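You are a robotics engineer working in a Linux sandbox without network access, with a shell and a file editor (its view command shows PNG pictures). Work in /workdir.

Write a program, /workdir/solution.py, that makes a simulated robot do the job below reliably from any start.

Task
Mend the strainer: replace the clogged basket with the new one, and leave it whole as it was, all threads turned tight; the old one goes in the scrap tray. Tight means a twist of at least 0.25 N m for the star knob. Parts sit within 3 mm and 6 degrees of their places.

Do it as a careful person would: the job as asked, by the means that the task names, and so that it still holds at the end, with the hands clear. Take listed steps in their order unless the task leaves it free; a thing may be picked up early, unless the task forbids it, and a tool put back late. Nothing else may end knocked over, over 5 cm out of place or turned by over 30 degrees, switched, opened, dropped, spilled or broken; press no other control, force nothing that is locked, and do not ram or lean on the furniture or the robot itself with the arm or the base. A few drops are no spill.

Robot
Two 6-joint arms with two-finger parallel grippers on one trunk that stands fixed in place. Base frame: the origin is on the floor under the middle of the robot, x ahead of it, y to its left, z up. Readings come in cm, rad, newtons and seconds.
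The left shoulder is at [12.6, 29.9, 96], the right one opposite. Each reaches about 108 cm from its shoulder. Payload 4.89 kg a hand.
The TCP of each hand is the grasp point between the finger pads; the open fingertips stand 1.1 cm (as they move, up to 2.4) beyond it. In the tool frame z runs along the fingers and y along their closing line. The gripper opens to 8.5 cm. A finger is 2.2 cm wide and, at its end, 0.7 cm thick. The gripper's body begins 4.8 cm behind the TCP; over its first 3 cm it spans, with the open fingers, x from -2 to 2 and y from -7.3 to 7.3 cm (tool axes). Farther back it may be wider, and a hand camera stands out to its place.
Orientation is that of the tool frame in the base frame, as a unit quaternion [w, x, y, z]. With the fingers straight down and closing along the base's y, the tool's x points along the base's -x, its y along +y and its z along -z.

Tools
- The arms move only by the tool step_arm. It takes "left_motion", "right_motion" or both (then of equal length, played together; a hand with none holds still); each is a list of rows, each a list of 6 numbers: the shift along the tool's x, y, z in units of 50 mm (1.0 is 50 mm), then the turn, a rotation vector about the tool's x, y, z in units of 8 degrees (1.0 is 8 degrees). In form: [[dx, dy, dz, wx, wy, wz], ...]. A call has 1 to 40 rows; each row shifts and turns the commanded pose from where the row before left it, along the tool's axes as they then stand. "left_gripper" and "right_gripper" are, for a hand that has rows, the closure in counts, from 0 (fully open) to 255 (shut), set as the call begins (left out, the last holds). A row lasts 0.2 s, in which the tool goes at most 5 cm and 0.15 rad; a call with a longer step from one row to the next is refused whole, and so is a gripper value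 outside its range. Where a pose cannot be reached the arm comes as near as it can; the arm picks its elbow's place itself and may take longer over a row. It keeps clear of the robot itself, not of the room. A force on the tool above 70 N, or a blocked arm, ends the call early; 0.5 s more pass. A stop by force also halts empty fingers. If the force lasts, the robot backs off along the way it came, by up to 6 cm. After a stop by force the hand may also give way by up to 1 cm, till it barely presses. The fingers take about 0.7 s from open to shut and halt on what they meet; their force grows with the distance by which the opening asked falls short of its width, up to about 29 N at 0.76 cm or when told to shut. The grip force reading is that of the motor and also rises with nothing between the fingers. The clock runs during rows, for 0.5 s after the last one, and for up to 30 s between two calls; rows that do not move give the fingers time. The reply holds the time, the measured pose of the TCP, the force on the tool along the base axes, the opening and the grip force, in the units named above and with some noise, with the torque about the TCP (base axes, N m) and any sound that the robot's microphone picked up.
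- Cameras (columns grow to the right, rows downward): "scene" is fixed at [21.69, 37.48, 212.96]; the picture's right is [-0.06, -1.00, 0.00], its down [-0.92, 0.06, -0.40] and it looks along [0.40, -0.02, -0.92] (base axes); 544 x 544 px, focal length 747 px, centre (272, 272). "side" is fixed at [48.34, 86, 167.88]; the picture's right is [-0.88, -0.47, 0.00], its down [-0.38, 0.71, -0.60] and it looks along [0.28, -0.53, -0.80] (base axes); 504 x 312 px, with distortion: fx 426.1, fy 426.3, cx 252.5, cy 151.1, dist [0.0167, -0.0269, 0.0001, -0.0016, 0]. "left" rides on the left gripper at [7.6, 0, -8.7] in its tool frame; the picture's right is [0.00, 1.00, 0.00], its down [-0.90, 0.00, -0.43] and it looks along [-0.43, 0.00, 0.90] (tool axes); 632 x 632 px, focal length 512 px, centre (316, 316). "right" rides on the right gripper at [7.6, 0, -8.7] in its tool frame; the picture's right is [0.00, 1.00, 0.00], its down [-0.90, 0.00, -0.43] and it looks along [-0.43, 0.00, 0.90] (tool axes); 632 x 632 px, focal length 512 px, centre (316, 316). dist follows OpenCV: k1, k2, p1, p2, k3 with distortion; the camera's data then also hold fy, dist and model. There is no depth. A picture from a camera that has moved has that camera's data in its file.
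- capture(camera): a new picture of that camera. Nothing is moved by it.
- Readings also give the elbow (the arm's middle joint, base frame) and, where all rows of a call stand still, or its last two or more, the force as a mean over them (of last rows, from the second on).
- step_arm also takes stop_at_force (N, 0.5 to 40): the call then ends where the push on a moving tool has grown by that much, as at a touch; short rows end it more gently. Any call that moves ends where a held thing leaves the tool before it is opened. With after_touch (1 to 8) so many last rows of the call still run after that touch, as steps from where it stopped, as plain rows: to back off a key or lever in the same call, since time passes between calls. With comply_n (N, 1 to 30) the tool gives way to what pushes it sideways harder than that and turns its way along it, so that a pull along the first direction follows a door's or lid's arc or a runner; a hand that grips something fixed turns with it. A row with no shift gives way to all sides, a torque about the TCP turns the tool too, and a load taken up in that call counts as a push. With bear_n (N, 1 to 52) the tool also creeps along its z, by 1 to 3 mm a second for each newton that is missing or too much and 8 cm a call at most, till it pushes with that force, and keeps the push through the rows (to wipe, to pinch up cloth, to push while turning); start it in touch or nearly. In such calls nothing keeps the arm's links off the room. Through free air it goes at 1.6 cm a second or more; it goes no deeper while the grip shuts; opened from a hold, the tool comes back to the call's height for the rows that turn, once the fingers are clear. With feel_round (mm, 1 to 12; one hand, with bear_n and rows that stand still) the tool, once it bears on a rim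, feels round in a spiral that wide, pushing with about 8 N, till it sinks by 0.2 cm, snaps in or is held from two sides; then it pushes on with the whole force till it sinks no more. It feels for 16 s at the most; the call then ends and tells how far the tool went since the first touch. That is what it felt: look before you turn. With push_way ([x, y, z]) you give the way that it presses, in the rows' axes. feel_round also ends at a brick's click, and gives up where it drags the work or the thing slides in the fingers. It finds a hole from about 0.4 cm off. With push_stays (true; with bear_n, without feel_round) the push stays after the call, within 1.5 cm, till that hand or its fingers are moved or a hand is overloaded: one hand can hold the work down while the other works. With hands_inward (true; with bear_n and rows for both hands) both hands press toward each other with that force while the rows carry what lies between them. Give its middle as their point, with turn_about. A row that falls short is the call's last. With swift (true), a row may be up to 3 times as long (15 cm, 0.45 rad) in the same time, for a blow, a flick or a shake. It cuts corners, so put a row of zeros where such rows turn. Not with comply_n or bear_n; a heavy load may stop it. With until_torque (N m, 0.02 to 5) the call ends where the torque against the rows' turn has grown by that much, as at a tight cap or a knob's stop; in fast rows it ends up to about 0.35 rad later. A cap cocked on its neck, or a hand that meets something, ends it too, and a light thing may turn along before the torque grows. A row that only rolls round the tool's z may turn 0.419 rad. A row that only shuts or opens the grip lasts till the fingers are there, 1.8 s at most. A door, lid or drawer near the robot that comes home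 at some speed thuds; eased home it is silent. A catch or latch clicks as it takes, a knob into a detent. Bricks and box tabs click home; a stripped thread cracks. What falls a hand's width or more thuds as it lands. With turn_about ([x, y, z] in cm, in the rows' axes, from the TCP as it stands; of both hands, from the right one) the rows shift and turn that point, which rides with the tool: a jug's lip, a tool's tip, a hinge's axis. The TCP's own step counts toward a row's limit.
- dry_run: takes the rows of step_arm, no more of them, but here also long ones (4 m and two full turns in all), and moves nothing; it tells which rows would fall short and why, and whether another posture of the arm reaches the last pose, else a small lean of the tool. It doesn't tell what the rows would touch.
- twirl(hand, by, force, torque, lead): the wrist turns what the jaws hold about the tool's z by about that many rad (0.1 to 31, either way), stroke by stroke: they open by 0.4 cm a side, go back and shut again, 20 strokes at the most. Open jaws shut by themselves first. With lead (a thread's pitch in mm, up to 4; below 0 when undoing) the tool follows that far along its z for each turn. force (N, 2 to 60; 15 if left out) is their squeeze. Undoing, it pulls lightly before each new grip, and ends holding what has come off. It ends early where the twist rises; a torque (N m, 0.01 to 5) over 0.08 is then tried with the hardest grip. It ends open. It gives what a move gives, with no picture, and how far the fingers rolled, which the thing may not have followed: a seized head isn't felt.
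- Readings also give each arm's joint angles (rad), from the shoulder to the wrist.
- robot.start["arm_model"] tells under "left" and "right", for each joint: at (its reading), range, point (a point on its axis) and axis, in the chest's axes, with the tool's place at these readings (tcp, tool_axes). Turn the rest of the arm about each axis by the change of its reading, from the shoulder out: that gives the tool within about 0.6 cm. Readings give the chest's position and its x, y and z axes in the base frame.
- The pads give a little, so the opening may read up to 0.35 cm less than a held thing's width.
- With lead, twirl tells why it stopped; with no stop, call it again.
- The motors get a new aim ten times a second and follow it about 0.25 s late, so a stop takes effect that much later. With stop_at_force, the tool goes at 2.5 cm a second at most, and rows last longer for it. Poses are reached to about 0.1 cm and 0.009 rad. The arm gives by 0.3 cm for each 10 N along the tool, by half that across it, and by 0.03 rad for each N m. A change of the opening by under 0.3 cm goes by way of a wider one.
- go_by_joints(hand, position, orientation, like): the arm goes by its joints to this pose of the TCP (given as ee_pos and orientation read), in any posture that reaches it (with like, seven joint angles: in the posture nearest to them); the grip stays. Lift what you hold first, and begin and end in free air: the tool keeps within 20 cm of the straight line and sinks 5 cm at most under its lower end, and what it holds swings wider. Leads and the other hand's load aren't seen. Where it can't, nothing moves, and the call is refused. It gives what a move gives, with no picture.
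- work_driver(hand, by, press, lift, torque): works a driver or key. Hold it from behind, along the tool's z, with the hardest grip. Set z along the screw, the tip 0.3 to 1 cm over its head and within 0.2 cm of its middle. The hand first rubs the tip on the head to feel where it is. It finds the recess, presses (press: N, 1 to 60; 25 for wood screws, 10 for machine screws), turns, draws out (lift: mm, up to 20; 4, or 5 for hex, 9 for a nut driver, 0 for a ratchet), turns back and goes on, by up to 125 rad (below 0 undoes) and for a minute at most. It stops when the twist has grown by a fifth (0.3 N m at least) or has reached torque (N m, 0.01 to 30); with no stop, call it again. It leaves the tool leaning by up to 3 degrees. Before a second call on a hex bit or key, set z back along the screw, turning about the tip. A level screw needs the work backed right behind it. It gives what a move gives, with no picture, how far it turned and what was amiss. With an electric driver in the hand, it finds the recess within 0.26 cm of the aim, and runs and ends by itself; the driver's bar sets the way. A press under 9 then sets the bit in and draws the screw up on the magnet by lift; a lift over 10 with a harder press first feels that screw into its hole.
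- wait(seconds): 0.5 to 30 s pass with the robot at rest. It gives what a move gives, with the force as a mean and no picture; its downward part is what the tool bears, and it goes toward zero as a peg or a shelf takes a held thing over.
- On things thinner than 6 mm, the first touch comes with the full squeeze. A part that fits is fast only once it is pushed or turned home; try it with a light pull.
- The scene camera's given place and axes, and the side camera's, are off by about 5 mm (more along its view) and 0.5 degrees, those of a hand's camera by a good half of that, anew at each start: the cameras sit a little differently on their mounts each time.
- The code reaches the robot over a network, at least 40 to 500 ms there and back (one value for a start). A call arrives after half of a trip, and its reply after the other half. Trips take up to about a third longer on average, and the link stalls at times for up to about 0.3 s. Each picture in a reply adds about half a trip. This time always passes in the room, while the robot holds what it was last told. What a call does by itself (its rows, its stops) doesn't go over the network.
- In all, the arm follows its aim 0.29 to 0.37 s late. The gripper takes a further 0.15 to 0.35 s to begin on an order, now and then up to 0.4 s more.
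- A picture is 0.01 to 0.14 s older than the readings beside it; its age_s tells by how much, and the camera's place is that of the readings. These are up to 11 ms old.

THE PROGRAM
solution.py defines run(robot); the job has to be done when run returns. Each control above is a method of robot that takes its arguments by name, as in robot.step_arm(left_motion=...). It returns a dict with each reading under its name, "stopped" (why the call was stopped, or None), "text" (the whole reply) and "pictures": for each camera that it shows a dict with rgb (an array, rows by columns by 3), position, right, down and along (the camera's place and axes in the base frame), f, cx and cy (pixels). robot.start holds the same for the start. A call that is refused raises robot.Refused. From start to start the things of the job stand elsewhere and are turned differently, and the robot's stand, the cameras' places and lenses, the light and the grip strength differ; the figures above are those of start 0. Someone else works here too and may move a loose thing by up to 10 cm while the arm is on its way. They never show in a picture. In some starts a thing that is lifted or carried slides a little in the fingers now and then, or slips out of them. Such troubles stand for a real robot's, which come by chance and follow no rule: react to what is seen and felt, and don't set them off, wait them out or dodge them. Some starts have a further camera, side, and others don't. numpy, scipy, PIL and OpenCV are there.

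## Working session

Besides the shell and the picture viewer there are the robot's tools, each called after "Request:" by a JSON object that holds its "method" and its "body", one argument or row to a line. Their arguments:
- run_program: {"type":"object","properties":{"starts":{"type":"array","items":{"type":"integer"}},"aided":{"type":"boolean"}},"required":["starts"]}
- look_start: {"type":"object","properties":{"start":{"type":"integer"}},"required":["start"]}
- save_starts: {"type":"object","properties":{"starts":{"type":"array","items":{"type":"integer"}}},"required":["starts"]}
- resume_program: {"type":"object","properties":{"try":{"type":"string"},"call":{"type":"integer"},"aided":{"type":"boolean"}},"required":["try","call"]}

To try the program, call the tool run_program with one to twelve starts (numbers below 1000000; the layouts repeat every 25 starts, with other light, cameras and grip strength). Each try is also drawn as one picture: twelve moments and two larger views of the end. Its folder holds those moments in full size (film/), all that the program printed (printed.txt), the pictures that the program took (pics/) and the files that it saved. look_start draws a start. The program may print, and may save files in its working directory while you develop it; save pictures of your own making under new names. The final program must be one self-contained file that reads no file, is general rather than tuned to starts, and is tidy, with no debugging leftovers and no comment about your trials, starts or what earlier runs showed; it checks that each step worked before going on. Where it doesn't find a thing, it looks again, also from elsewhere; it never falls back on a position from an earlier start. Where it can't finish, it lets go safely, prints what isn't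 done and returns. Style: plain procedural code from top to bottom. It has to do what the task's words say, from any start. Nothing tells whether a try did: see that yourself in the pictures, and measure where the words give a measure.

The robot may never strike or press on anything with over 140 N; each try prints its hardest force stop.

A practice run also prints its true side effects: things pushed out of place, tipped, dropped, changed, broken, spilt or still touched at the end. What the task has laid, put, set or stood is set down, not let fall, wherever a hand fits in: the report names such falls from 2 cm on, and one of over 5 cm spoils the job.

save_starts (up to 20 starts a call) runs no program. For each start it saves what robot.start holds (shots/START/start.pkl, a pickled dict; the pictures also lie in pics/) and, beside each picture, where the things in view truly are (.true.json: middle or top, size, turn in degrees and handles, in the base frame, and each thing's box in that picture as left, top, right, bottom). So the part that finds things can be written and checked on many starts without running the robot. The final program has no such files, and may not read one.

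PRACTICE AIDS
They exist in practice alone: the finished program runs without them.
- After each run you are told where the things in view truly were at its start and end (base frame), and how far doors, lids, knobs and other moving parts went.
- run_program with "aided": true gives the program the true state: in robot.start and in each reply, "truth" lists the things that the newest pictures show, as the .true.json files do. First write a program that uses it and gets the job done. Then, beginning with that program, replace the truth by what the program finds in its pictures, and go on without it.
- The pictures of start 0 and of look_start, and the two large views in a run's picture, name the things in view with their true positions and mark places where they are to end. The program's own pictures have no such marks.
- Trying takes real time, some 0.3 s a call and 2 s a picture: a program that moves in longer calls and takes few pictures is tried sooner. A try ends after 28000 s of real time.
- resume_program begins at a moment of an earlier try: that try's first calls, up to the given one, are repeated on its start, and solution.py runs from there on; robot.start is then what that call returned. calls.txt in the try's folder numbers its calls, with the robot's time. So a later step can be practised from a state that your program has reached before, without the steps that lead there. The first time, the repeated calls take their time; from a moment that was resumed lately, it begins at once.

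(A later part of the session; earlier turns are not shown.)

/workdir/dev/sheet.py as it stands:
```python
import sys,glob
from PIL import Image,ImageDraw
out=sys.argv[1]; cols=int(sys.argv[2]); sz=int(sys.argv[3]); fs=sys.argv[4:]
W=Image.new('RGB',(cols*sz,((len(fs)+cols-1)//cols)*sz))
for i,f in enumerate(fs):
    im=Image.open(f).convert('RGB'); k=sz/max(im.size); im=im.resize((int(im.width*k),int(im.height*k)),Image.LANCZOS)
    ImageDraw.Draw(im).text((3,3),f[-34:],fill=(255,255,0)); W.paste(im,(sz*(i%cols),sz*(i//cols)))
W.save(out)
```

```bash
cd /workdir/runs/007_start0; tail -1 calls.txt; sed "s/, ('clogged.*//" printed.txt | cut -c1-230 ;  python3 ../../dev/sheet.py /tmp/s.png 6 320 pics/*.png
```

```text
185 667.6 s capture
move [71.2 16.1 92. ] t 402.2 p [71.12, 15.92, 92.07] q [0.002, 0.0, 1.0, 0.001] F [0.0, 0.0, -0.9] T [0.04, -0.05, 0.01] op 8.48 g 0.0 stop None []
cap left  [('basket', [71.2, 16.1, 77.4], [74.0, 80.9], 0), ('strainer lid', [61.0, 54.0, 76.4], [74.0, 78.8], 0), ('star knob', [61.9, 42.1, 75.4], [74.0, 76.9], 0)
move [71.2 16.1 86. ] t 404.5 p [71.22, 16.16, 85.96] q [-0.003, 0.0, 1.0, 0.0] F [0.0, 0.0, 0.7] T [0.01, -0.01, -0.04] op 8.48 g 0.1 stop None []
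cap left  [('basket', [71.2, 16.1, 77.4], [74.0, 80.9], 0), ('strainer lid', [61.0, 54.0, 76.4], [74.0, 78.8], 0), ('star knob', [61.9, 42.1, 75.4], [74.0, 76.9], 0)
move [71.2 16.1 81.5] t 408.0 p [71.22, 16.04, 81.47] q [0.001, 0.0, 1.0, 0.0] F [0.6, 0.4, -0.7] T [-0.01, -0.01, -0.01] op 8.48 g 0.1 stop None []
cap left  [('basket', [71.2, 16.1, 77.4], [74.0, 80.9], 0), ('strainer lid', [61.0, 54.0, 76.4], [74.0, 78.8], 0), ('star knob', [61.9, 42.1, 75.4], [74.0, 76.9], 0)
grip 255 t 411.0 p [71.24, 16.04, 81.5] q [0.001, 0.0, 1.0, 0.0] F [0.4, 0.5, 0.2] T [0.03, -0.04, -0.03] op 5.32 g 29.0 stop None []
cap left  [('basket', [71.2, 16.0, 77.5], [74.0, 80.9], 0), ('strainer lid', [61.0, 54.0, 76.4], [74.0, 78.8], 0), ('star knob', [61.9, 42.1, 75.4], [74.0, 76.9], 0)
move [71.2 16.1 94.5] t 413.8 p [71.21, 16.18, 94.52] q [0.0, 0.0, 1.0, 0.0] F [-0.5, -0.3, -1.4] T [0.04, -0.01, -0.02] op 5.32 g 28.8 stop None []
cap left  [('basket', [71.2, 16.2, 90.5], [87.0, 93.9], 0), ('strainer lid', [61.0, 54.0, 76.4], [74.0, 78.8], 0), ('star knob', [61.9, 42.1, 75.4], [74.0, 76.9], 0)
move [75.2 34.2 94.5] t 416.9 p [75.22, 34.08, 94.47] q [0.001, 0.0, 1.0, 0.0] F [0.8, -1.0, -0.7] T [-0.03, 0.02, 0.02] op 5.24 g 27.4 stop None []
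cap left  [('basket', [75.2, 34.1, 90.0], [86.5, 93.4], 0), ('strainer lid', [61.0, 54.0, 76.4], [74.0, 78.8], 0), ('star knob', [61.9, 42.1, 75.4], [74.0, 76.9], 0)
move [75.2 34.2 88. ] t 421.2 p [75.16, 34.2, 87.98] q [0.001, 0.0, 1.0, 0.0] F [-0.1, 0.6, -1.9] T [0.03, 0.0, 0.01] op 5.24 g 27.6 stop None []
cap left  [('basket', [75.1, 34.2, 83.5], [80.0, 87.0], 1), ('strainer lid', [61.0, 54.0, 76.4], [74.0, 78.8], 0), ('star knob', [61.9, 42.1, 75.4], [74.0, 76.9], 0)
move [75.2 34.2 82. ] t 426.1 p [75.22, 34.24, 83.54] q [-0.004, 0.0, 1.0, 0.001] F [-0.2, -0.5, -0.2] T [-0.04, -0.02, 0.0] op 5.24 g 27.8 stop stopped in row 17 (left hand): the force on the tool changed by as much as was asked;
cap left  [('basket', [75.1, 34.2, 78.8], [75.3, 82.2], 0), ('strainer lid', [61.0, 54.0, 76.4], [74.0, 78.8], 0), ('star knob', [61.9, 42.1, 75.4], [74.0, 76.9], 0)
grip 50 t 428.5 p [75.22, 34.24, 83.53] q [-0.004, 0.0, 1.0, 0.001] F [0.4, -0.1, 0.0] T [0.0, -0.01, 0.01] op 6.82 g 0.0 stop None []
move [75.2 34.2 95. ] t 430.3 p [75.18, 34.21, 94.99] q [0.0, 0.0, 1.0, -0.003] F [0.3, -0.7, -0.8] T [0.01, 0.03, 0.0] op 6.82 g 0.1 stop None []
cap left  [('basket', [75.1, 34.2, 78.7], [75.3, 82.2], 0), ('strainer lid', [61.0, 54.0, 76.4], [74.0, 78.8], 0), ('star knob', [61.9, 42.1, 75.4], [74.0, 76.9], 0)
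move [61. 54. 92.] t 433.8 p [60.88, 54.13, 92.12] q [0.002, 0.001, 1.0, -0.001] F [0.1, 0.1, 0.2] T [-0.01, 0.03, 0.0] op 6.82 g 0.2 stop None []
cap left  [('basket', [75.1, 34.2, 78.7], [75.3, 82.2], 0), ('strainer lid', [61.0, 54.0, 76.4], [74.0, 78.8], 0), ('star knob', [61.9, 42.1, 75.4], [74.0, 76.9], 0)
move [61. 54. 84.] t 436.1 p [61.0, 53.96, 83.96] q [-0.002, 0.0, 1.0, 0.004] F [0.0, -0.8, 0.4] T [0.01, 0.03, -0.02] op 5.18 g 0.0 stop None []
cap left  [('basket', [75.1, 34.2, 78.7], [75.3, 82.2], 0), ('strainer lid', [61.0, 54.0, 76.4], [74.0, 78.8], 0), ('star knob', [61.9, 42.1, 75.4], [74.0, 76.9], 0)
move [61.  54.  79.9] t 439.5 p [60.93, 53.88, 79.95] q [-0.002, 0.0, 1.0, -0.001] F [0.3, 0.4, 0.4] T [0.0, 0.0, -0.03] op 5.18 g 0.0 stop None []
grip 255 t 442.0 p [60.88, 53.87, 79.94] q [0.0, 0.001, 1.0, -0.001] F [0.4, -0.3, 0.2] T [0.03, 0.0, -0.01] op 3.05 g 28.0 stop None []
cap left  [('basket', [75.1, 34.2, 78.7], [75.3, 82.2], 0), ('strainer lid', [61.0, 53.9, 76.4], [74.0, 78.8], 0), ('star knob', [61.9, 42.1, 75.4], [74.0, 76.9], 0)
move [61. 54. 93.] t 444.7 p [60.98, 54.04, 92.91] q [0.001, -0.003, 1.0, -0.001] F [0.3, 0.6, -1.7] T [-0.03, 0.0, 0.0] op 3.05 g 28.3 stop None []
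cap left  [('basket', [75.1, 34.2, 78.7], [75.3, 82.2], 0), ('strainer lid', [61.1, 54.0, 89.4], [87.0, 91.8], 0), ('star knob', [61.9, 42.1, 75.4], [74.0, 76.9], 0)
move [75.2 34.2 93. ] t 448.1 p [75.3, 34.12, 92.94] q [-0.001, 0.0, 1.0, 0.001] F [-0.2, -0.4, -1.9] T [-0.04, 0.02, 0.03] op 3.05 g 29.3 stop None []
cap left  [('basket', [75.1, 34.2, 78.7], [75.3, 82.2], 0), ('strainer lid', [75.4, 34.2, 89.4], [87.0, 91.8], 0), ('star knob', [61.9, 42.1, 75.4], [74.0, 76.9], 0)
move [75.2 34.2 90. ] t 451.1 p [75.21, 34.24, 90.04] q [-0.001, 0.0, 1.0, 0.001] F [-0.1, 0.2, -1.0] T [-0.01, 0.01, 0.04] op 3.05 g 28.1 stop None []
cap left  [('basket', [75.1, 34.2, 78.7], [75.3, 82.2], 0), ('strainer lid', [75.3, 34.2, 86.5], [84.1, 88.9], 0), ('star knob', [61.9, 42.1, 75.4], [74.0, 76.9], 0)
move [75.2 34.2 85. ] t 456.0 p [75.15, 34.22, 85.72] q [0.002, 0.0, 1.0, -0.003] F [1.1, -0.4, -2.0] T [0.01, 0.0, 0.0] op 3.05 g 29.3 stop stopped in row 17 (left hand): the force on the tool changed by as much as was asked; the
cap left  [('basket', [75.1, 34.2, 78.7], [75.3, 82.2], 0), ('strainer lid', [75.3, 34.2, 82.2], [79.8, 84.6], 0), ('star knob', [61.9, 42.1, 75.4], [74.0, 76.9], 0)
grip 100 t 458.4 p [75.16, 34.22, 85.75] q [0.002, 0.0, 1.0, -0.003] F [0.6, -0.5, -0.9] T [0.02, 0.04, 0.02] op 5.12 g 0.1 stop None []
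move [75.2 34.2 95. ] t 460.3 p [75.14, 34.2, 94.88] q [-0.001, 0.0, 1.0, 0.002] F [-0.1, 0.2, -0.2] T [0.0, 0.02, -0.05] op 5.12 g 0.2 stop None []
cap left  [('basket', [75.1, 34.2, 78.7], [75.3, 82.2], 0), ('strainer lid', [75.3, 34.2, 82.1], [79.7, 84.5], 0), ('star knob', [61.9, 42.1, 75.4], [74.0, 76.9], 0)
move [61.9 42.1 92. ] t 463.4 p [61.87, 42.14, 91.92] q [0.003, 0.001, 1.0, -0.002] F [0.2, -0.1, 0.2] T [0.01, 0.0, -0.01] op 6.56 g 0.0 stop None []
cap left  [('basket', [75.1, 34.2, 78.7], [75.3, 82.2], 0), ('strainer lid', [75.3, 34.2, 82.1], [79.7, 84.5], 0), ('star knob', [61.9, 42.1, 75.4], [74.0, 76.9], 0)
move [61.9 42.1 82. ] t 465.8 p [61.9, 42.06, 82.15] q [0.0, 0.001, 1.0, -0.001] F [-0.3, -0.1, 0.1] T [0.01, 0.02, 0.0] op 6.56 g 0.0 stop None []
cap left  [('basket', [75.1, 34.2, 78.7], [75.3, 82.2], 0), ('strainer lid', [75.3, 34.2, 82.1], [79.7, 84.5], 0), ('star knob', [61.9, 42.1, 75.4], [74.0, 76.9], 0)
move [61.9 42.1 77.2] t 469.4 p [61.99, 42.08, 77.23] q [0.0, 0.001, 1.0, -0.001] F [-0.1, 0.4, 0.3] T [0.01, 0.0, -0.03] op 6.56 g 0.1 stop None []
grip 255 t 471.6 p [61.87, 42.08, 77.23] q [-0.003, 0.001, 1.0, -0.001] F [-0.5, 0.3, 0.4] T [-0.03, 0.03, -0.01] op 4.3 g 28.9 stop None []
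cap left  [('basket', [75.1, 34.2, 78.7], [75.3, 82.2], 0), ('strainer lid', [75.3, 34.2, 82.1], [79.7, 84.5], 0), ('star knob', [61.8, 42.1, 75.5], [74.0, 76.9], 0)
move [61.9 42.1 92. ] t 474.3 p [61.88, 42.03, 91.93] q [0.0, -0.003, 1.0, 0.0] F [-0.1, 0.2, -0.6] T [0.01, 0.0, -0.02] op 4.3 g 28.6 stop None []
cap left  [('basket', [75.1, 34.2, 78.7], [75.3, 82.2], 0), ('strainer lid', [75.3, 34.2, 82.1], [79.7, 84.5], 0), ('star knob', [61.8, 42.0, 90.2], [88.7, 91.6], 0)
move [75.2 34.2 92. ] t 477.1 p [75.21, 34.24, 92.0] q [0.002, 0.0, 1.0, 0.001] F [-0.1, -1.2, -0.7] T [0.01, -0.01, -0.01] op 4.3 g 28.1 stop None []
cap left  [('basket', [75.1, 34.2, 78.7], [75.3, 82.2], 0), ('strainer lid', [75.3, 34.2, 82.1], [79.7, 84.5], 0), ('star knob', [75.2, 34.2, 90.2], [88.8, 91.7], 1)
move [75.2 34.2 90. ] t 479.8 p [75.22, 34.22, 90.05] q [0.002, 0.0, 1.0, 0.001] F [-0.1, -1.3, 0.2] T [0.02, 0.05, 0.0] op 4.3 g 28.5 stop None []
cap left  [('basket', [75.1, 34.2, 78.7], [75.3, 82.2], 0), ('strainer lid', [75.3, 34.2, 82.1], [79.7, 84.5], 0), ('star knob', [75.2, 34.2, 88.2], [86.7, 89.7], 1)
move [75.2 34.2 87. ] t 483.3 p [75.28, 34.2, 88.52] q [-0.003, 0.0, 1.0, 0.0] F [1.3, 3.0, 0.0] T [-0.33, 0.01, -0.02] op 4.3 g 28.7 stop stopped in row 10 (left hand): the force on the tool changed by as much as was asked; the c
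cap left  [('basket', [75.1, 34.2, 78.7], [75.3, 82.2], 0), ('strainer lid', [75.3, 34.2, 82.1], [79.7, 84.5], 0), ('star knob', [75.2, 34.2, 86.7], [85.3, 88.2], 0)
twirl t 528.8 p [75.19, 34.2, 88.36] q [0.002, 0.96, 0.279, 0.008] F [0.2, -0.8, 0.8] T [-0.02, -0.01, 0.02] op 6.42 g 0.2 stop None []
     ['fingers rolled: 12.008', 'strokes: 5']
cap left  [('basket', [75.1, 34.2, 78.7], [75.3, 82.2], 0), ('strainer lid', [75.3, 34.2, 82.1], [79.7, 84.5], 0), ('star knob', [75.2, 34.2, 86.5], [85.1, 88.0], 0)
twirl t 583.5 p [75.28, 34.25, 88.21] q [0.005, 0.844, 0.537, 0.006] F [-0.4, 0.5, 0.6] T [0.0, 0.0, 0.01] op 6.42 g 0.1 stop None []
     ['fingers rolled: 12.008', 'strokes: 5']
cap left  [('basket', [75.1, 34.2, 78.7], [75.3, 82.2], 0), ('strainer lid', [75.3, 34.2, 82.1], [79.7, 84.5], 0), ('star knob', [75.2, 34.2, 86.3], [84.8, 87.7], 0)
twirl t 637.8 p [75.32, 34.15, 88.13] q [0.005, 0.66, 0.751, 0.002] F [-0.8, -0.1, -0.1] T [-0.02, 0.0, 0.01] op 6.42 g 0.1 stop None []
     ['fingers rolled: 12.008', 'strokes: 5']
cap left  [('basket', [75.1, 34.2, 78.7], [75.3, 82.2], 0), ('strainer lid', [75.3, 34.2, 82.1], [79.7, 84.5], 0), ('star knob', [75.2, 34.2, 86.0], [84.6, 87.5], 0)
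twirl t 664.8 p [75.16, 34.2, 88.11] q [0.01, -0.22, 0.975, -0.003] F [0.7, -1.2, 0.7] T [0.0, -0.01, 0.03] op 6.42 g 0.1 stop the twist at the wrist rose to the torque asked for []
     ['fingers rolled: 1.885', 'strokes: 3']
cap left  [('basket', [75.1, 34.2, 78.7], [75.3, 82.2], 0), ('strainer lid', [75.3, 34.2, 82.1], [79.7, 84.5], 0), ('star knob', [75.2, 34.2, 86.0], [84.5, 87.4], 0)
move [75.16 34.2  96.11] t 667.2 p [75.15, 34.21, 96.11] q [0.01, -0.22, 0.975, -0.003] F [0.3, 0.3, 0.0] T [0.04, -0.01, -0.02] op 6.42 g 0.0 stop None []
cap left  [('basket', [75.1, 34.2, 78.7], [75.3, 82.2], 0), ('strainer lid', [75.3, 34.2, 82.1], [79.7, 84.5], 0), ('star knob', [75.2, 34.2, 86.0], [84.5, 87.4], 0)
```

View /tmp/s.png

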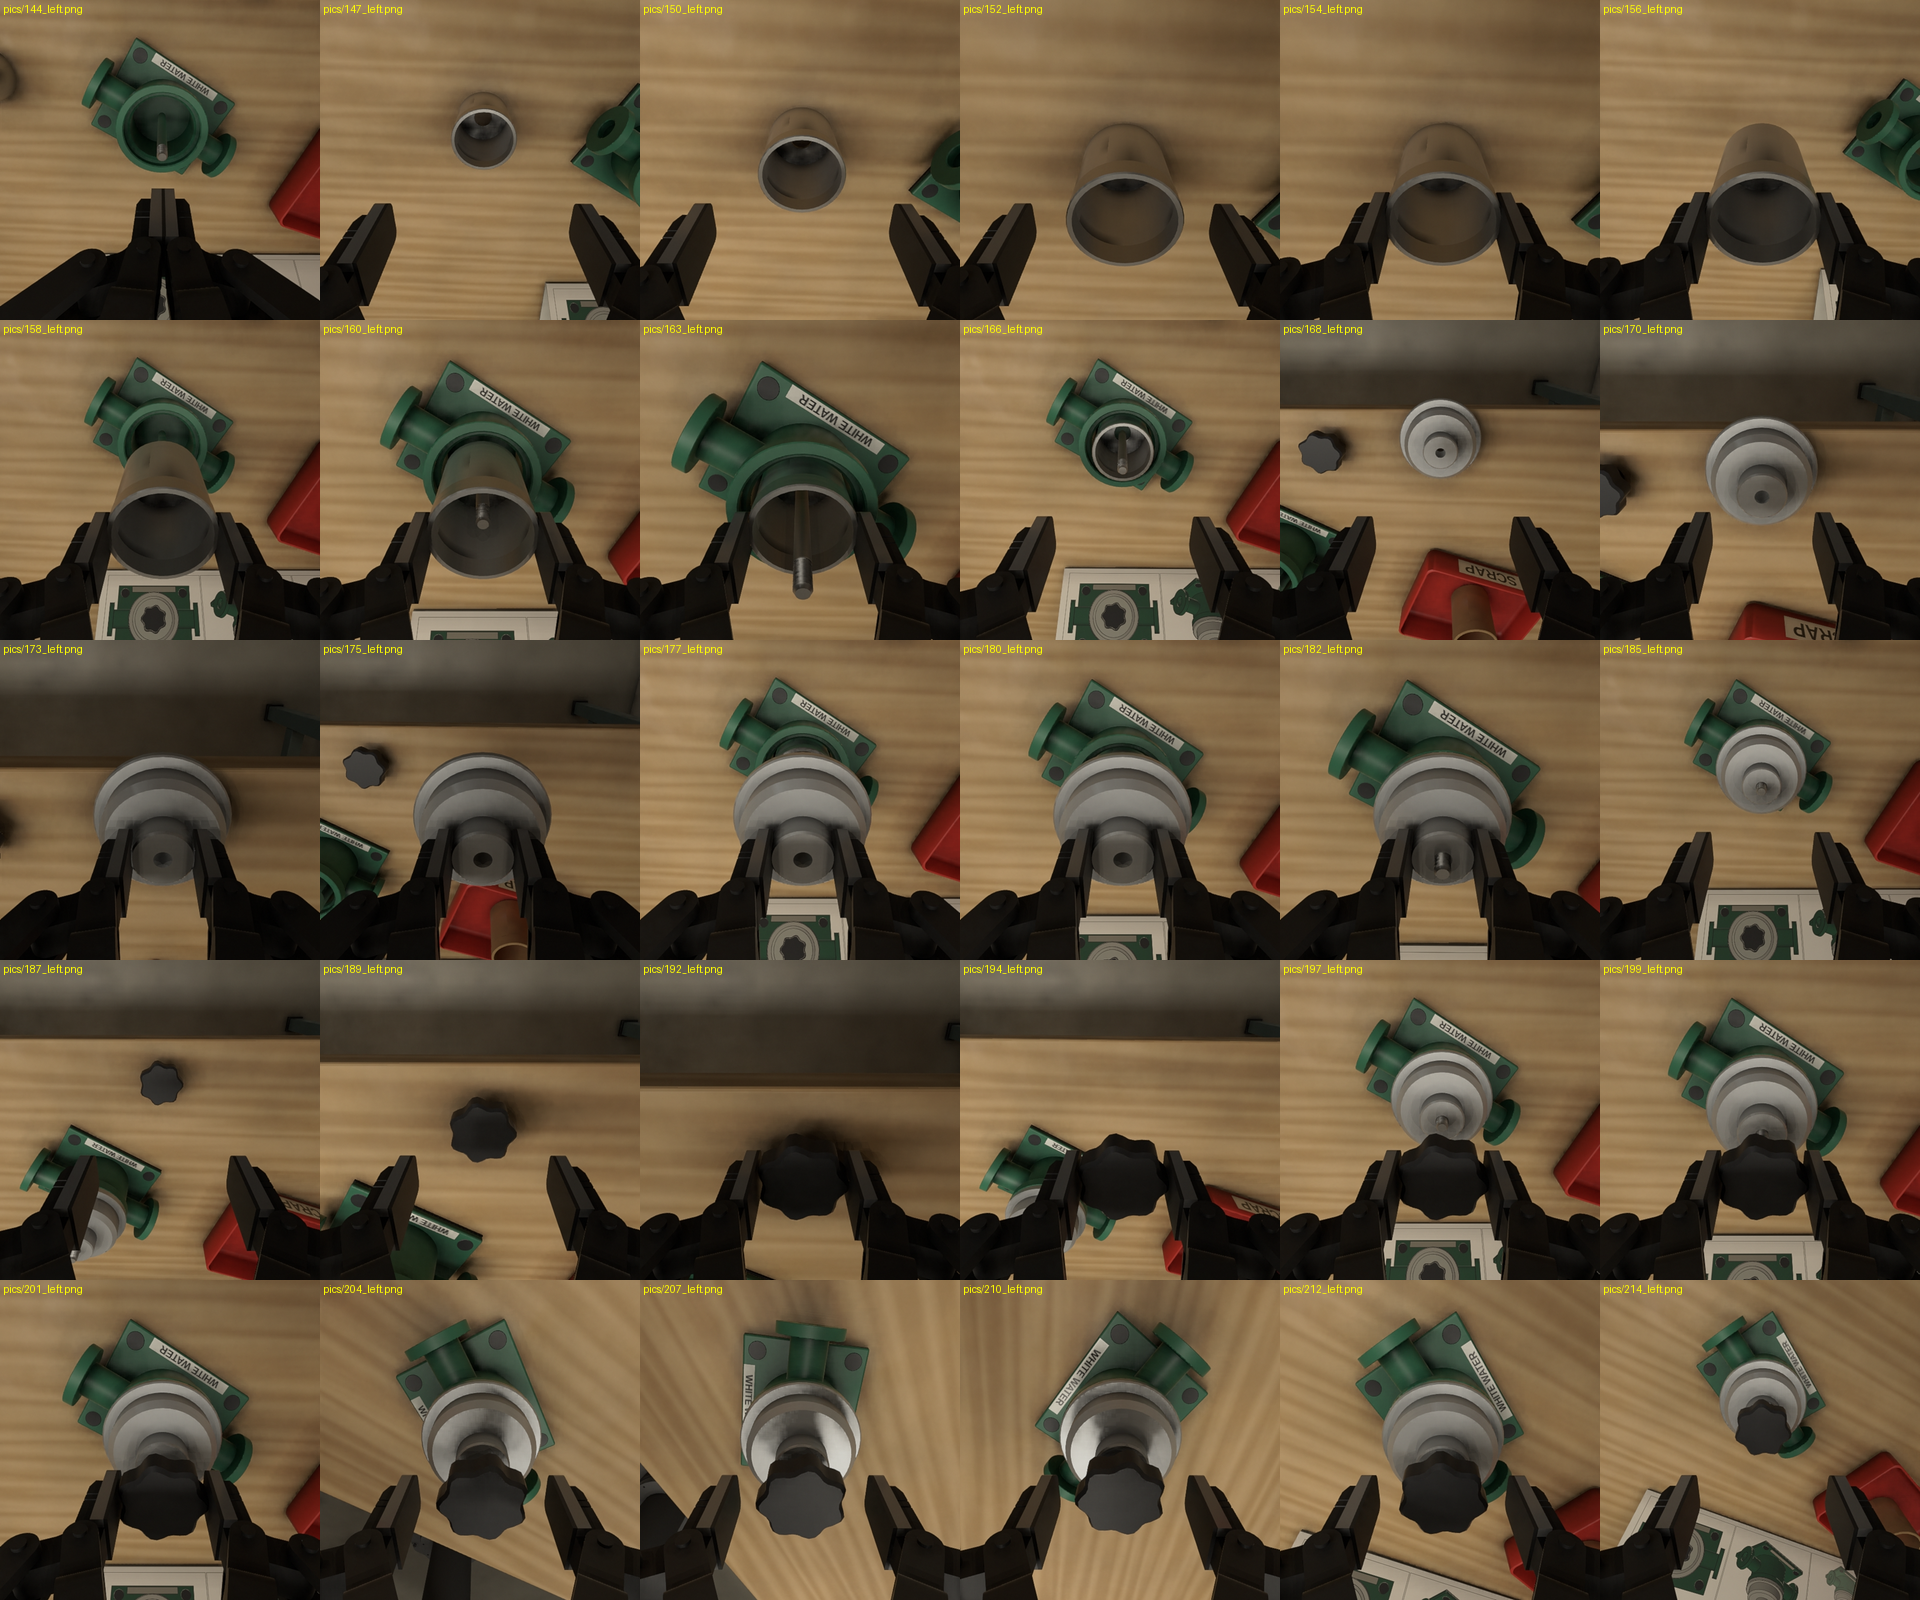

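```bash
cd /workdir; cat > dev/io_.py <<'E'
import json,numpy as np,cv2
from PIL import Image
def load(f):
    f=f[:-4] if f.endswith('.png') else f
    p={k:(np.array(v) if isinstance(v,list) else v) for k,v in json.load(open(f+'.json')).items()}
    p['rgb']=np.array(Image.open(f+'.png').convert('RGB')); return p
def proj(p,X):
    d=np.asarray(X,float)-p['position']; z=d@p['along']
    return np.stack([p['cx']+p['f']*(d@p['right'])/z,p['cy']+p['f']*(d@p['down'])/z],-1)
E
cat > /tmp/rect.py <<'E'
import sys; sys.path.insert(0,'dev')
from io_ import *
def rect(f,c,z0,z1,w=6,k=60):
    p=load(f); d=np.array(c)-p['position'][:2]; d/=np.linalg.norm(d); u=np.array([d[1],-d[0],0])
    a=np.arange(-w*k,w*k)/k; z=z1-np.arange(int((z1-z0)*k))/k
    X=np.array([*c,0])+a[None,:,None]*u+z[:,None,None]*np.array([0,0,1])
    uv=(proj(p,X)-0.5).astype(np.float32)
    im=cv2.remap(p['rgb'],uv[...,0],uv[...,1],cv2.INTER_CUBIC)
    im=(255*(im/255.)**0.6).astype(np.uint8)
    for i in range(-w,w+1):
        im[::6,min((i+w)*k,2*w*k-1)]=(0,255,255); cv2.putText(im,str(i),((i+w)*k+2,12),0,0.4,(255,255,0))
    for zz in range(int(z0)+1,int(z1)+1):
        y=int((z1-zz)*k); im[y,::6]=(0,255,255); cv2.putText(im,str(zz),(0,y-2),0,0.4,(255,255,0))
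    print(f,p['position'])
    return im
c=[75.2,34.2]
A=rect('runs/004_start0/pics/044_right',c,73,87)
B=rect('runs/005_start0/pics/064_right',c,79,93)
C=rect('runs/006_start0/pics/114_right',c,81,95,w=4)
D=rect('runs/004_start0/pics/044_right',[61.9,42.1],73,78,w=4)
E=np.zeros((300,1920,3),np.uint8); E[:,:480]=D
Image.fromarray(np.vstack([np.hstack([A,B,C]),E])).save('/tmp/s.png')
E
python3 /tmp/rect.py
```

```text
runs/004_start0/pics/044_right [60.19  7.24 79.78]
runs/005_start0/pics/064_right [60.85  8.04 81.9 ]
runs/006_start0/pics/114_right [60.73  8.08 80.92]
runs/004_start0/pics/044_right [60.19  7.24 79.78]
```

View /tmp/s.png

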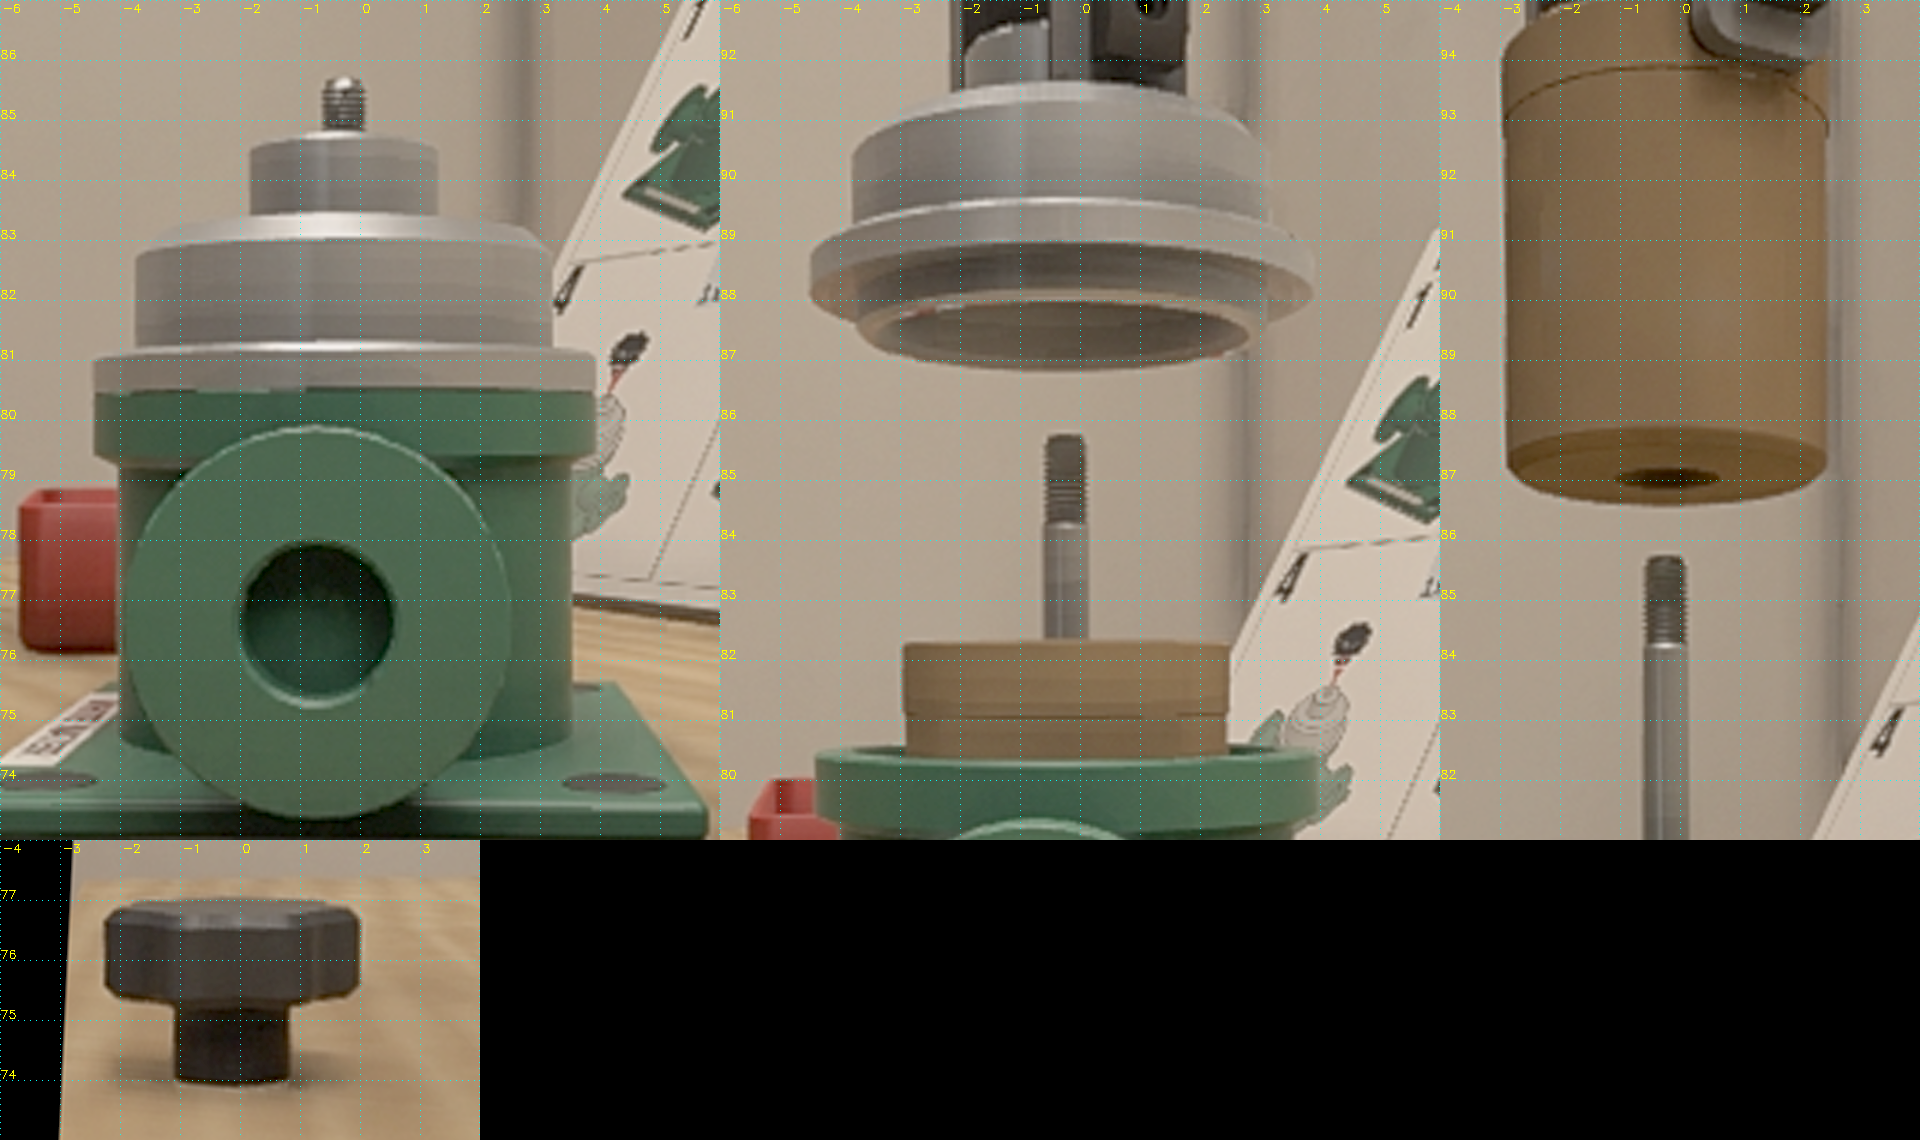

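Request:
{"method": "save_starts", "body": {
  "starts": [125,226,327,428,529,630,731,832,933,1034,1135,1236,1337,1438,1539,1640,1741,1842,1943,2044]
}}

```text
shots/125: start.pkl, pics/000_scene.true.json, pics/000_right.true.json, pics/000_left.true.json, pics/000_side.true.json
shots/226: start.pkl, pics/000_scene.true.json, pics/000_right.true.json, pics/000_left.true.json, pics/000_side.true.json
shots/327: start.pkl, pics/000_scene.true.json, pics/000_right.true.json, pics/000_left.true.json, pics/000_side.true.json
shots/428: start.pkl, pics/000_scene.true.json, pics/000_right.true.json, pics/000_left.true.json, pics/000_side.true.json
shots/529: start.pkl, pics/000_scene.true.json, pics/000_right.true.json, pics/000_left.true.json, pics/000_side.true.json
shots/630: start.pkl, pics/000_scene.true.json, pics/000_right.true.json, pics/000_left.true.json, pics/000_side.true.json
shots/731: start.pkl, pics/000_scene.true.json, pics/000_right.true.json, pics/000_left.true.json, pics/000_side.true.json
shots/832: start.pkl, pics/000_scene.true.json, pics/000_right.true.json, pics/000_left.true.json, pics/000_side.true.json
shots/933: start.pkl, pics/000_scene.true.json, pics/000_right.true.json, pics/000_left.true.json, pics/000_side.true.json
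shots/1034: start.pkl, pics/000_scene.true.json, pics/000_right.true.json, pics/000_left.true.json, pics/000_side.true.json
shots/1135: start.pkl, pics/000_scene.true.json, pics/000_right.true.json, pics/000_left.true.json, pics/000_side.true.json
shots/1236: start.pkl, pics/000_scene.true.json, pics/000_right.true.json, pics/000_left.true.json, pics/000_side.true.json
shots/1337: start.pkl, pics/000_scene.true.json, pics/000_right.true.json, pics/000_left.true.json, pics/000_side.true.json
shots/1438: start.pkl, pics/000_scene.true.json, pics/000_right.true.json, pics/000_left.true.json, pics/000_side.true.json
shots/1539: start.pkl, pics/000_scene.true.json, pics/000_right.true.json, pics/000_left.true.json, pics/000_side.true.json
shots/1640: start.pkl, pics/000_scene.true.json, pics/000_right.true.json, pics/000_left.true.json, pics/000_side.true.json
shots/1741: start.pkl, pics/000_scene.true.json, pics/000_right.true.json, pics/000_left.true.json, pics/000_side.true.json
shots/1842: start.pkl, pics/000_scene.true.json, pics/000_right.true.json, pics/000_left.true.json, pics/000_side.true.json
shots/1943: start.pkl, pics/000_scene.true.json, pics/000_right.true.json, pics/000_left.true.json, pics/000_side.true.json
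shots/2044: start.pkl, pics/000_scene.true.json, pics/000_right.true.json, pics/000_left.true.json, pics/000_side.true.json
```

```bash
cd /workdir; cat > /tmp/col.py <<'E'
import sys,os; sys.path.insert(0,'dev')
from io_ import *
import pickle
for s in sorted(map(int,os.listdir('shots'))):
    st=pickle.load(open(f'shots/{s}/start.pkl','rb'))
    p=st['pictures']['scene']; T={t['name']:t for t in json.load(open(f'shots/{s}/pics/000_scene.true.json'))['things']}
    im=cv2.GaussianBlur(p['rgb'].astype(np.float32),(0,0),1.0)+4
    a=np.log(im[...,0]/im[...,1]); b=np.log(im[...,1]/im[...,2]); L=im.mean(2)
    H,xa,xb=np.histogram2d(a.ravel(),b.ravel(),bins=[np.arange(-.2,.6,.02),np.arange(-.2,.8,.02)])
    H=cv2.GaussianBlur(H,(0,0),1); pk=(H==cv2.dilate(H,np.ones((5,5))))&(H>500)
    o=[(round(float(xa[i]+.01),2),round(float(xb[j]+.01),2),int(H[i,j]),int(np.median(L[(abs(a-xa[i]-.01)<.02)&(abs(b-xb[j]-.01)<.02)]))) for i,j in zip(*np.nonzero(pk))]
    print(s,'side' in st['pictures'],T['strainer housing']['centre'],T['basket']['centre'],o)
E
python3 /tmp/col.py
```

```text
0 True [75.2, 34.2, 79.8] [74.8, 9.6, 77.4] [(0.07, 0.13, 7642, 154), (0.19, 0.33, 9395, 157)]
1 True [80.2, 33.0, 79.8] [80.1, 11.7, 77.4] [(0.05, 0.09, 7841, 115), (0.19, 0.31, 10130, 141)]
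2 True [84.5, 28.4, 79.8] [90.9, -0.7, 77.4] [(0.05, 0.11, 8492, 118), (0.19, 0.33, 10704, 145)]
3 True [80.3, 27.9, 79.8] [81.9, 6.8, 77.4] [(-0.03, 0.05, 3603, 164), (0.05, 0.11, 9660, 108), (0.19, 0.33, 7759, 144)]
4 True [80.5, 21.0, 79.8] [86.3, -7.0, 77.4] [(0.11, 0.15, 7668, 90), (0.25, 0.37, 8612, 119)]
5 True [86.7, 26.2, 79.8] [71.4, 5.0, 77.4] [(0.11, 0.19, 9524, 76), (0.23, 0.37, 7595, 138)]
6 True [89.7, 31.7, 79.8] [82.9, -3.9, 77.4] [(0.07, 0.13, 9745, 88), (0.23, 0.35, 9170, 123)]
7 True [84.7, 16.7, 79.8] [84.6, -10.9, 77.4] [(0.05, 0.09, 7723, 94), (0.19, 0.31, 10472, 126)]
8 True [92.6, 19.3, 79.8] [75.8, -0.7, 77.4] [(0.13, 0.17, 9386, 87), (0.25, 0.37, 10149, 142)]
9 True [80.1, -31.0, 79.8] [63.4, -36.1, 77.4] [(0.07, 0.09, 10002, 110), (0.19, 0.29, 8478, 163)]
10 True [88.8, 22.7, 79.8] [84.3, 5.1, 77.4] [(0.07, 0.13, 8533, 110), (0.19, 0.33, 10805, 146)]
11 True [90.1, 21.2, 79.8] [80.4, 0.7, 77.4] [(0.05, 0.11, 10682, 93), (0.17, 0.31, 8468, 144)]
12 True [84.8, -22.1, 79.8] [69.1, -27.9, 77.4] [(0.07, 0.13, 10647, 103), (0.23, 0.35, 10502, 125)]
13 True [86.9, 24.3, 79.8] [77.6, -0.7, 77.4] [(0.11, 0.17, 9513, 105), (0.23, 0.37, 10796, 139)]
14 True [81.8, 31.5, 79.8] [77.3, 4.7, 77.4] [(0.13, 0.13, 6494, 92), (0.29, 0.37, 8454, 104)]
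15 True [78.4, 25.2, 79.8] [97.5, -1.9, 77.4] [(0.11, 0.15, 11036, 93), (0.23, 0.35, 8426, 130)]
16 True [80.7, 25.3, 79.8] [83.3, -9.6, 77.4] [(0.07, 0.15, 6831, 79), (0.19, 0.33, 9895, 124)]
17 True [91.7, 31.2, 79.8] [76.2, 5.2, 77.4] [(0.15, 0.23, 6286, 142), (0.27, 0.43, 9306, 141)]
18 True [92.5, 29.1, 79.8] [85.4, 7.6, 77.4] [(0.09, 0.15, 8240, 90), (0.19, 0.33, 8648, 139)]
19 True [85.2, 24.8, 79.8] [83.7, 2.9, 77.4] [(0.07, 0.13, 4843, 223), (0.13, 0.19, 3040, 141), (0.21, 0.35, 10585, 172)]
20 True [89.7, 23.8, 79.8] [90.1, -3.8, 77.4] [(0.07, 0.11, 9263, 109), (0.21, 0.33, 8737, 132)]
21 True [87.0, 32.4, 79.8] [80.5, -0.2, 77.4] [(0.11, 0.19, 9487, 95), (0.21, 0.37, 8054, 134)]
22 True [88.4, 30.6, 79.8] [73.6, 8.4, 77.4] [(0.05, 0.11, 9787, 105), (0.19, 0.31, 8978, 144)]
23 True [90.5, 22.6, 79.8] [71.3, 15.1, 77.4] [(0.07, 0.15, 10168, 91), (0.19, 0.35, 9217, 126)]
24 True [85.8, 13.8, 79.8] [95.9, -8.4, 77.4] [(0.05, 0.13, 8623, 109), (0.17, 0.33, 9667, 168)]
125 True [75.2, 34.2, 79.8] [74.8, 9.6, 77.4] [(0.07, 0.11, 10725, 87), (0.21, 0.33, 8535, 133)]
226 True [80.2, 33.0, 79.8] [80.1, 11.7, 77.4] [(0.11, 0.17, 6803, 161), (0.23, 0.37, 8349, 148)]
327 True [84.5, 28.4, 79.8] [90.9, -0.7, 77.4] [(0.07, 0.11, 8341, 152), (0.19, 0.31, 10472, 174)]
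428 True [80.3, 27.9, 79.8] [81.9, 6.8, 77.4] [(0.09, 0.11, 9126, 97), (0.21, 0.29, 9324, 160)]
529 True [80.5, 21.0, 79.8] [86.3, -7.0, 77.4] [(0.03, 0.09, 3212, 183), (0.11, 0.17, 8414, 110), (0.23, 0.35, 7736, 160)]
630 True [86.7, 26.1, 79.8] [71.4, 5.0, 77.4] [(0.13, 0.15, 10510, 94), (0.25, 0.35, 8182, 127)]
731 True [89.7, 31.7, 79.8] [82.9, -3.9, 77.4] [(0.05, 0.11, 8578, 102), (0.19, 0.31, 8599, 135)]
832 True [84.7, 16.7, 79.8] [84.6, -10.9, 77.4] [(0.09, 0.15, 5912, 130), (0.23, 0.37, 12619, 143)]
933 True [92.6, 19.3, 79.8] [75.8, -0.7, 77.4] [(0.13, 0.19, 6816, 151), (0.25, 0.39, 10511, 158)]
1034 True [80.1, -31.0, 79.8] [63.4, -36.1, 77.4] [(0.01, 0.13, 5767, 115), (0.15, 0.35, 9900, 139)]
1135 True [88.8, 22.7, 79.8] [84.3, 5.1, 77.4] [(0.07, 0.05, 7325, 144), (0.21, 0.27, 11038, 179)]
1236 True [90.1, 21.2, 79.8] [80.4, 0.7, 77.4] [(0.07, 0.09, 8128, 120), (0.19, 0.29, 11641, 151)]
1337 True [84.8, -22.1, 79.8] [69.1, -27.9, 77.4] [(0.09, 0.13, 10253, 88), (0.23, 0.35, 8256, 116)]
1438 True [86.9, 24.3, 79.8] [77.6, -0.7, 77.4] [(0.05, 0.13, 6987, 92), (0.17, 0.29, 11012, 148)]
1539 True [81.8, 31.5, 79.8] [77.3, 4.7, 77.4] [(0.11, 0.17, 9930, 132), (0.21, 0.35, 7943, 161)]
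1640 True [78.4, 25.2, 79.8] [97.5, -1.9, 77.4] [(0.09, 0.13, 6152, 182), (0.23, 0.37, 9182, 155)]
1741 True [80.7, 25.3, 79.8] [83.3, -9.6, 77.4] [(0.07, 0.11, 9323, 111), (0.21, 0.29, 8951, 154)]
1842 True [91.7, 31.2, 79.8] [76.2, 5.2, 77.4] [(0.03, 0.11, 3012, 149), (0.13, 0.17, 9405, 97), (0.25, 0.37, 7171, 127)]
1943 True [92.5, 29.1, 79.8] [85.4, 7.6, 77.4] [(0.07, 0.11, 6078, 175), (0.21, 0.35, 11082, 131)]
2044 True [85.2, 24.8, 79.8] [83.7, 2.9, 77.4] [(0.05, 0.11, 8411, 107), (0.19, 0.33, 10051, 136)]
```

```bash
cd /workdir; cat > dev/coarse.py <<'E'
import numpy as np, cv2
CELL=0.25; X0,Y0=35.0,-95.0
GRID=np.stack(np.meshgrid(X0+CELL*np.arange(440),Y0+CELL*np.arange(800),indexing='ij'),-1)
def project(pic,pts):
    d=pts-pic['position']; depth=np.maximum(d@pic['along'],0.5)
    return np.stack([pic['cx']-0.5+pic['f']*(d@pic['right'])/depth,pic['cy']-0.5+pic.get('fy',pic['f'])*(d@pic['down'])/depth],-1)
def sample(img,uv,outside=0):
    flat=uv.reshape(-1,2).astype(np.float32); n=len(flat)
    flat=np.concatenate([flat,np.zeros((-n%1000,2),np.float32)]).reshape(-1,1000,2)
    out=cv2.remap(img,flat,None,cv2.INTER_LINEAR,borderMode=cv2.BORDER_CONSTANT,borderValue=(outside,)*4)
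    return out.reshape((-1,)+img.shape[2:])[:n].reshape(uv.shape[:-1]+img.shape[2:])
def colours(pic):
    im=cv2.GaussianBlur(pic['rgb'].astype(np.float32),(0,0),0.8)+4
    a=np.log(im[...,0]/im[...,1]); b=np.log(im[...,1]/im[...,2]); L=np.log(im.mean(2))
    w=(b>0.24)&(b<0.55)&(a>0.1)&(a<0.4)&(L>4)
    for _ in range(4):
        a0,b0=np.median(a[w]),np.median(b[w]); w=(abs(a-a0)<0.05)&(abs(b-b0)<0.06)&(L>4)
    a=a-a0;b=b-b0;L=L-np.median(L[w])
    pic['wood']=((abs(a)<0.09)&(b>-0.09)&(b<0.15)&(L>-0.8)).astype(np.float32)
    pic['green']=((a<-0.33)&(b>-0.3)).astype(np.float32)
    pic['red']=(a>0.45).astype(np.float32)
    pic['abl']=np.dstack([a,b,L])
def top(pic,img,z):
    return sample(img,project(pic,np.dstack([GRID,np.full(GRID.shape[:2],z)])))
E
cat > /tmp/t.py <<'E'
import sys,os; sys.path.insert(0,'dev')
from coarse import *
import pickle
from PIL import Image
ims=[]
for s in [0,3,5,9,12,14,15,17,19,24,1135,1034]:
    st=pickle.load(open(f'shots/{s}/start.pkl','rb')); p=st['pictures']['scene']; colours(p)
    v=p['rgb'].copy(); v[p['wood']>0]=(v[p['wood']>0]*0.3+np.array([170,170,0])).astype(np.uint8); v[p['green']>0]=(0,255,0); v[p['red']>0]=(255,0,0)
    t=top(p,v,74.0)[::-1,::-1].copy(); t[::40,::4]=255; t[::4,20::40]=255; cv2.putText(t,str(s),(5,20),0,0.7,(255,255,255))
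    ims.append(cv2.resize(t,None,fx=.8,fy=.8,interpolation=cv2.INTER_AREA))
Image.fromarray(np.vstack([np.hstack(ims[i:i+3]) for i in range(0,12,3)])).save('/tmp/s.png')
E
python3 /tmp/t.py
```

```text
(no output)
```

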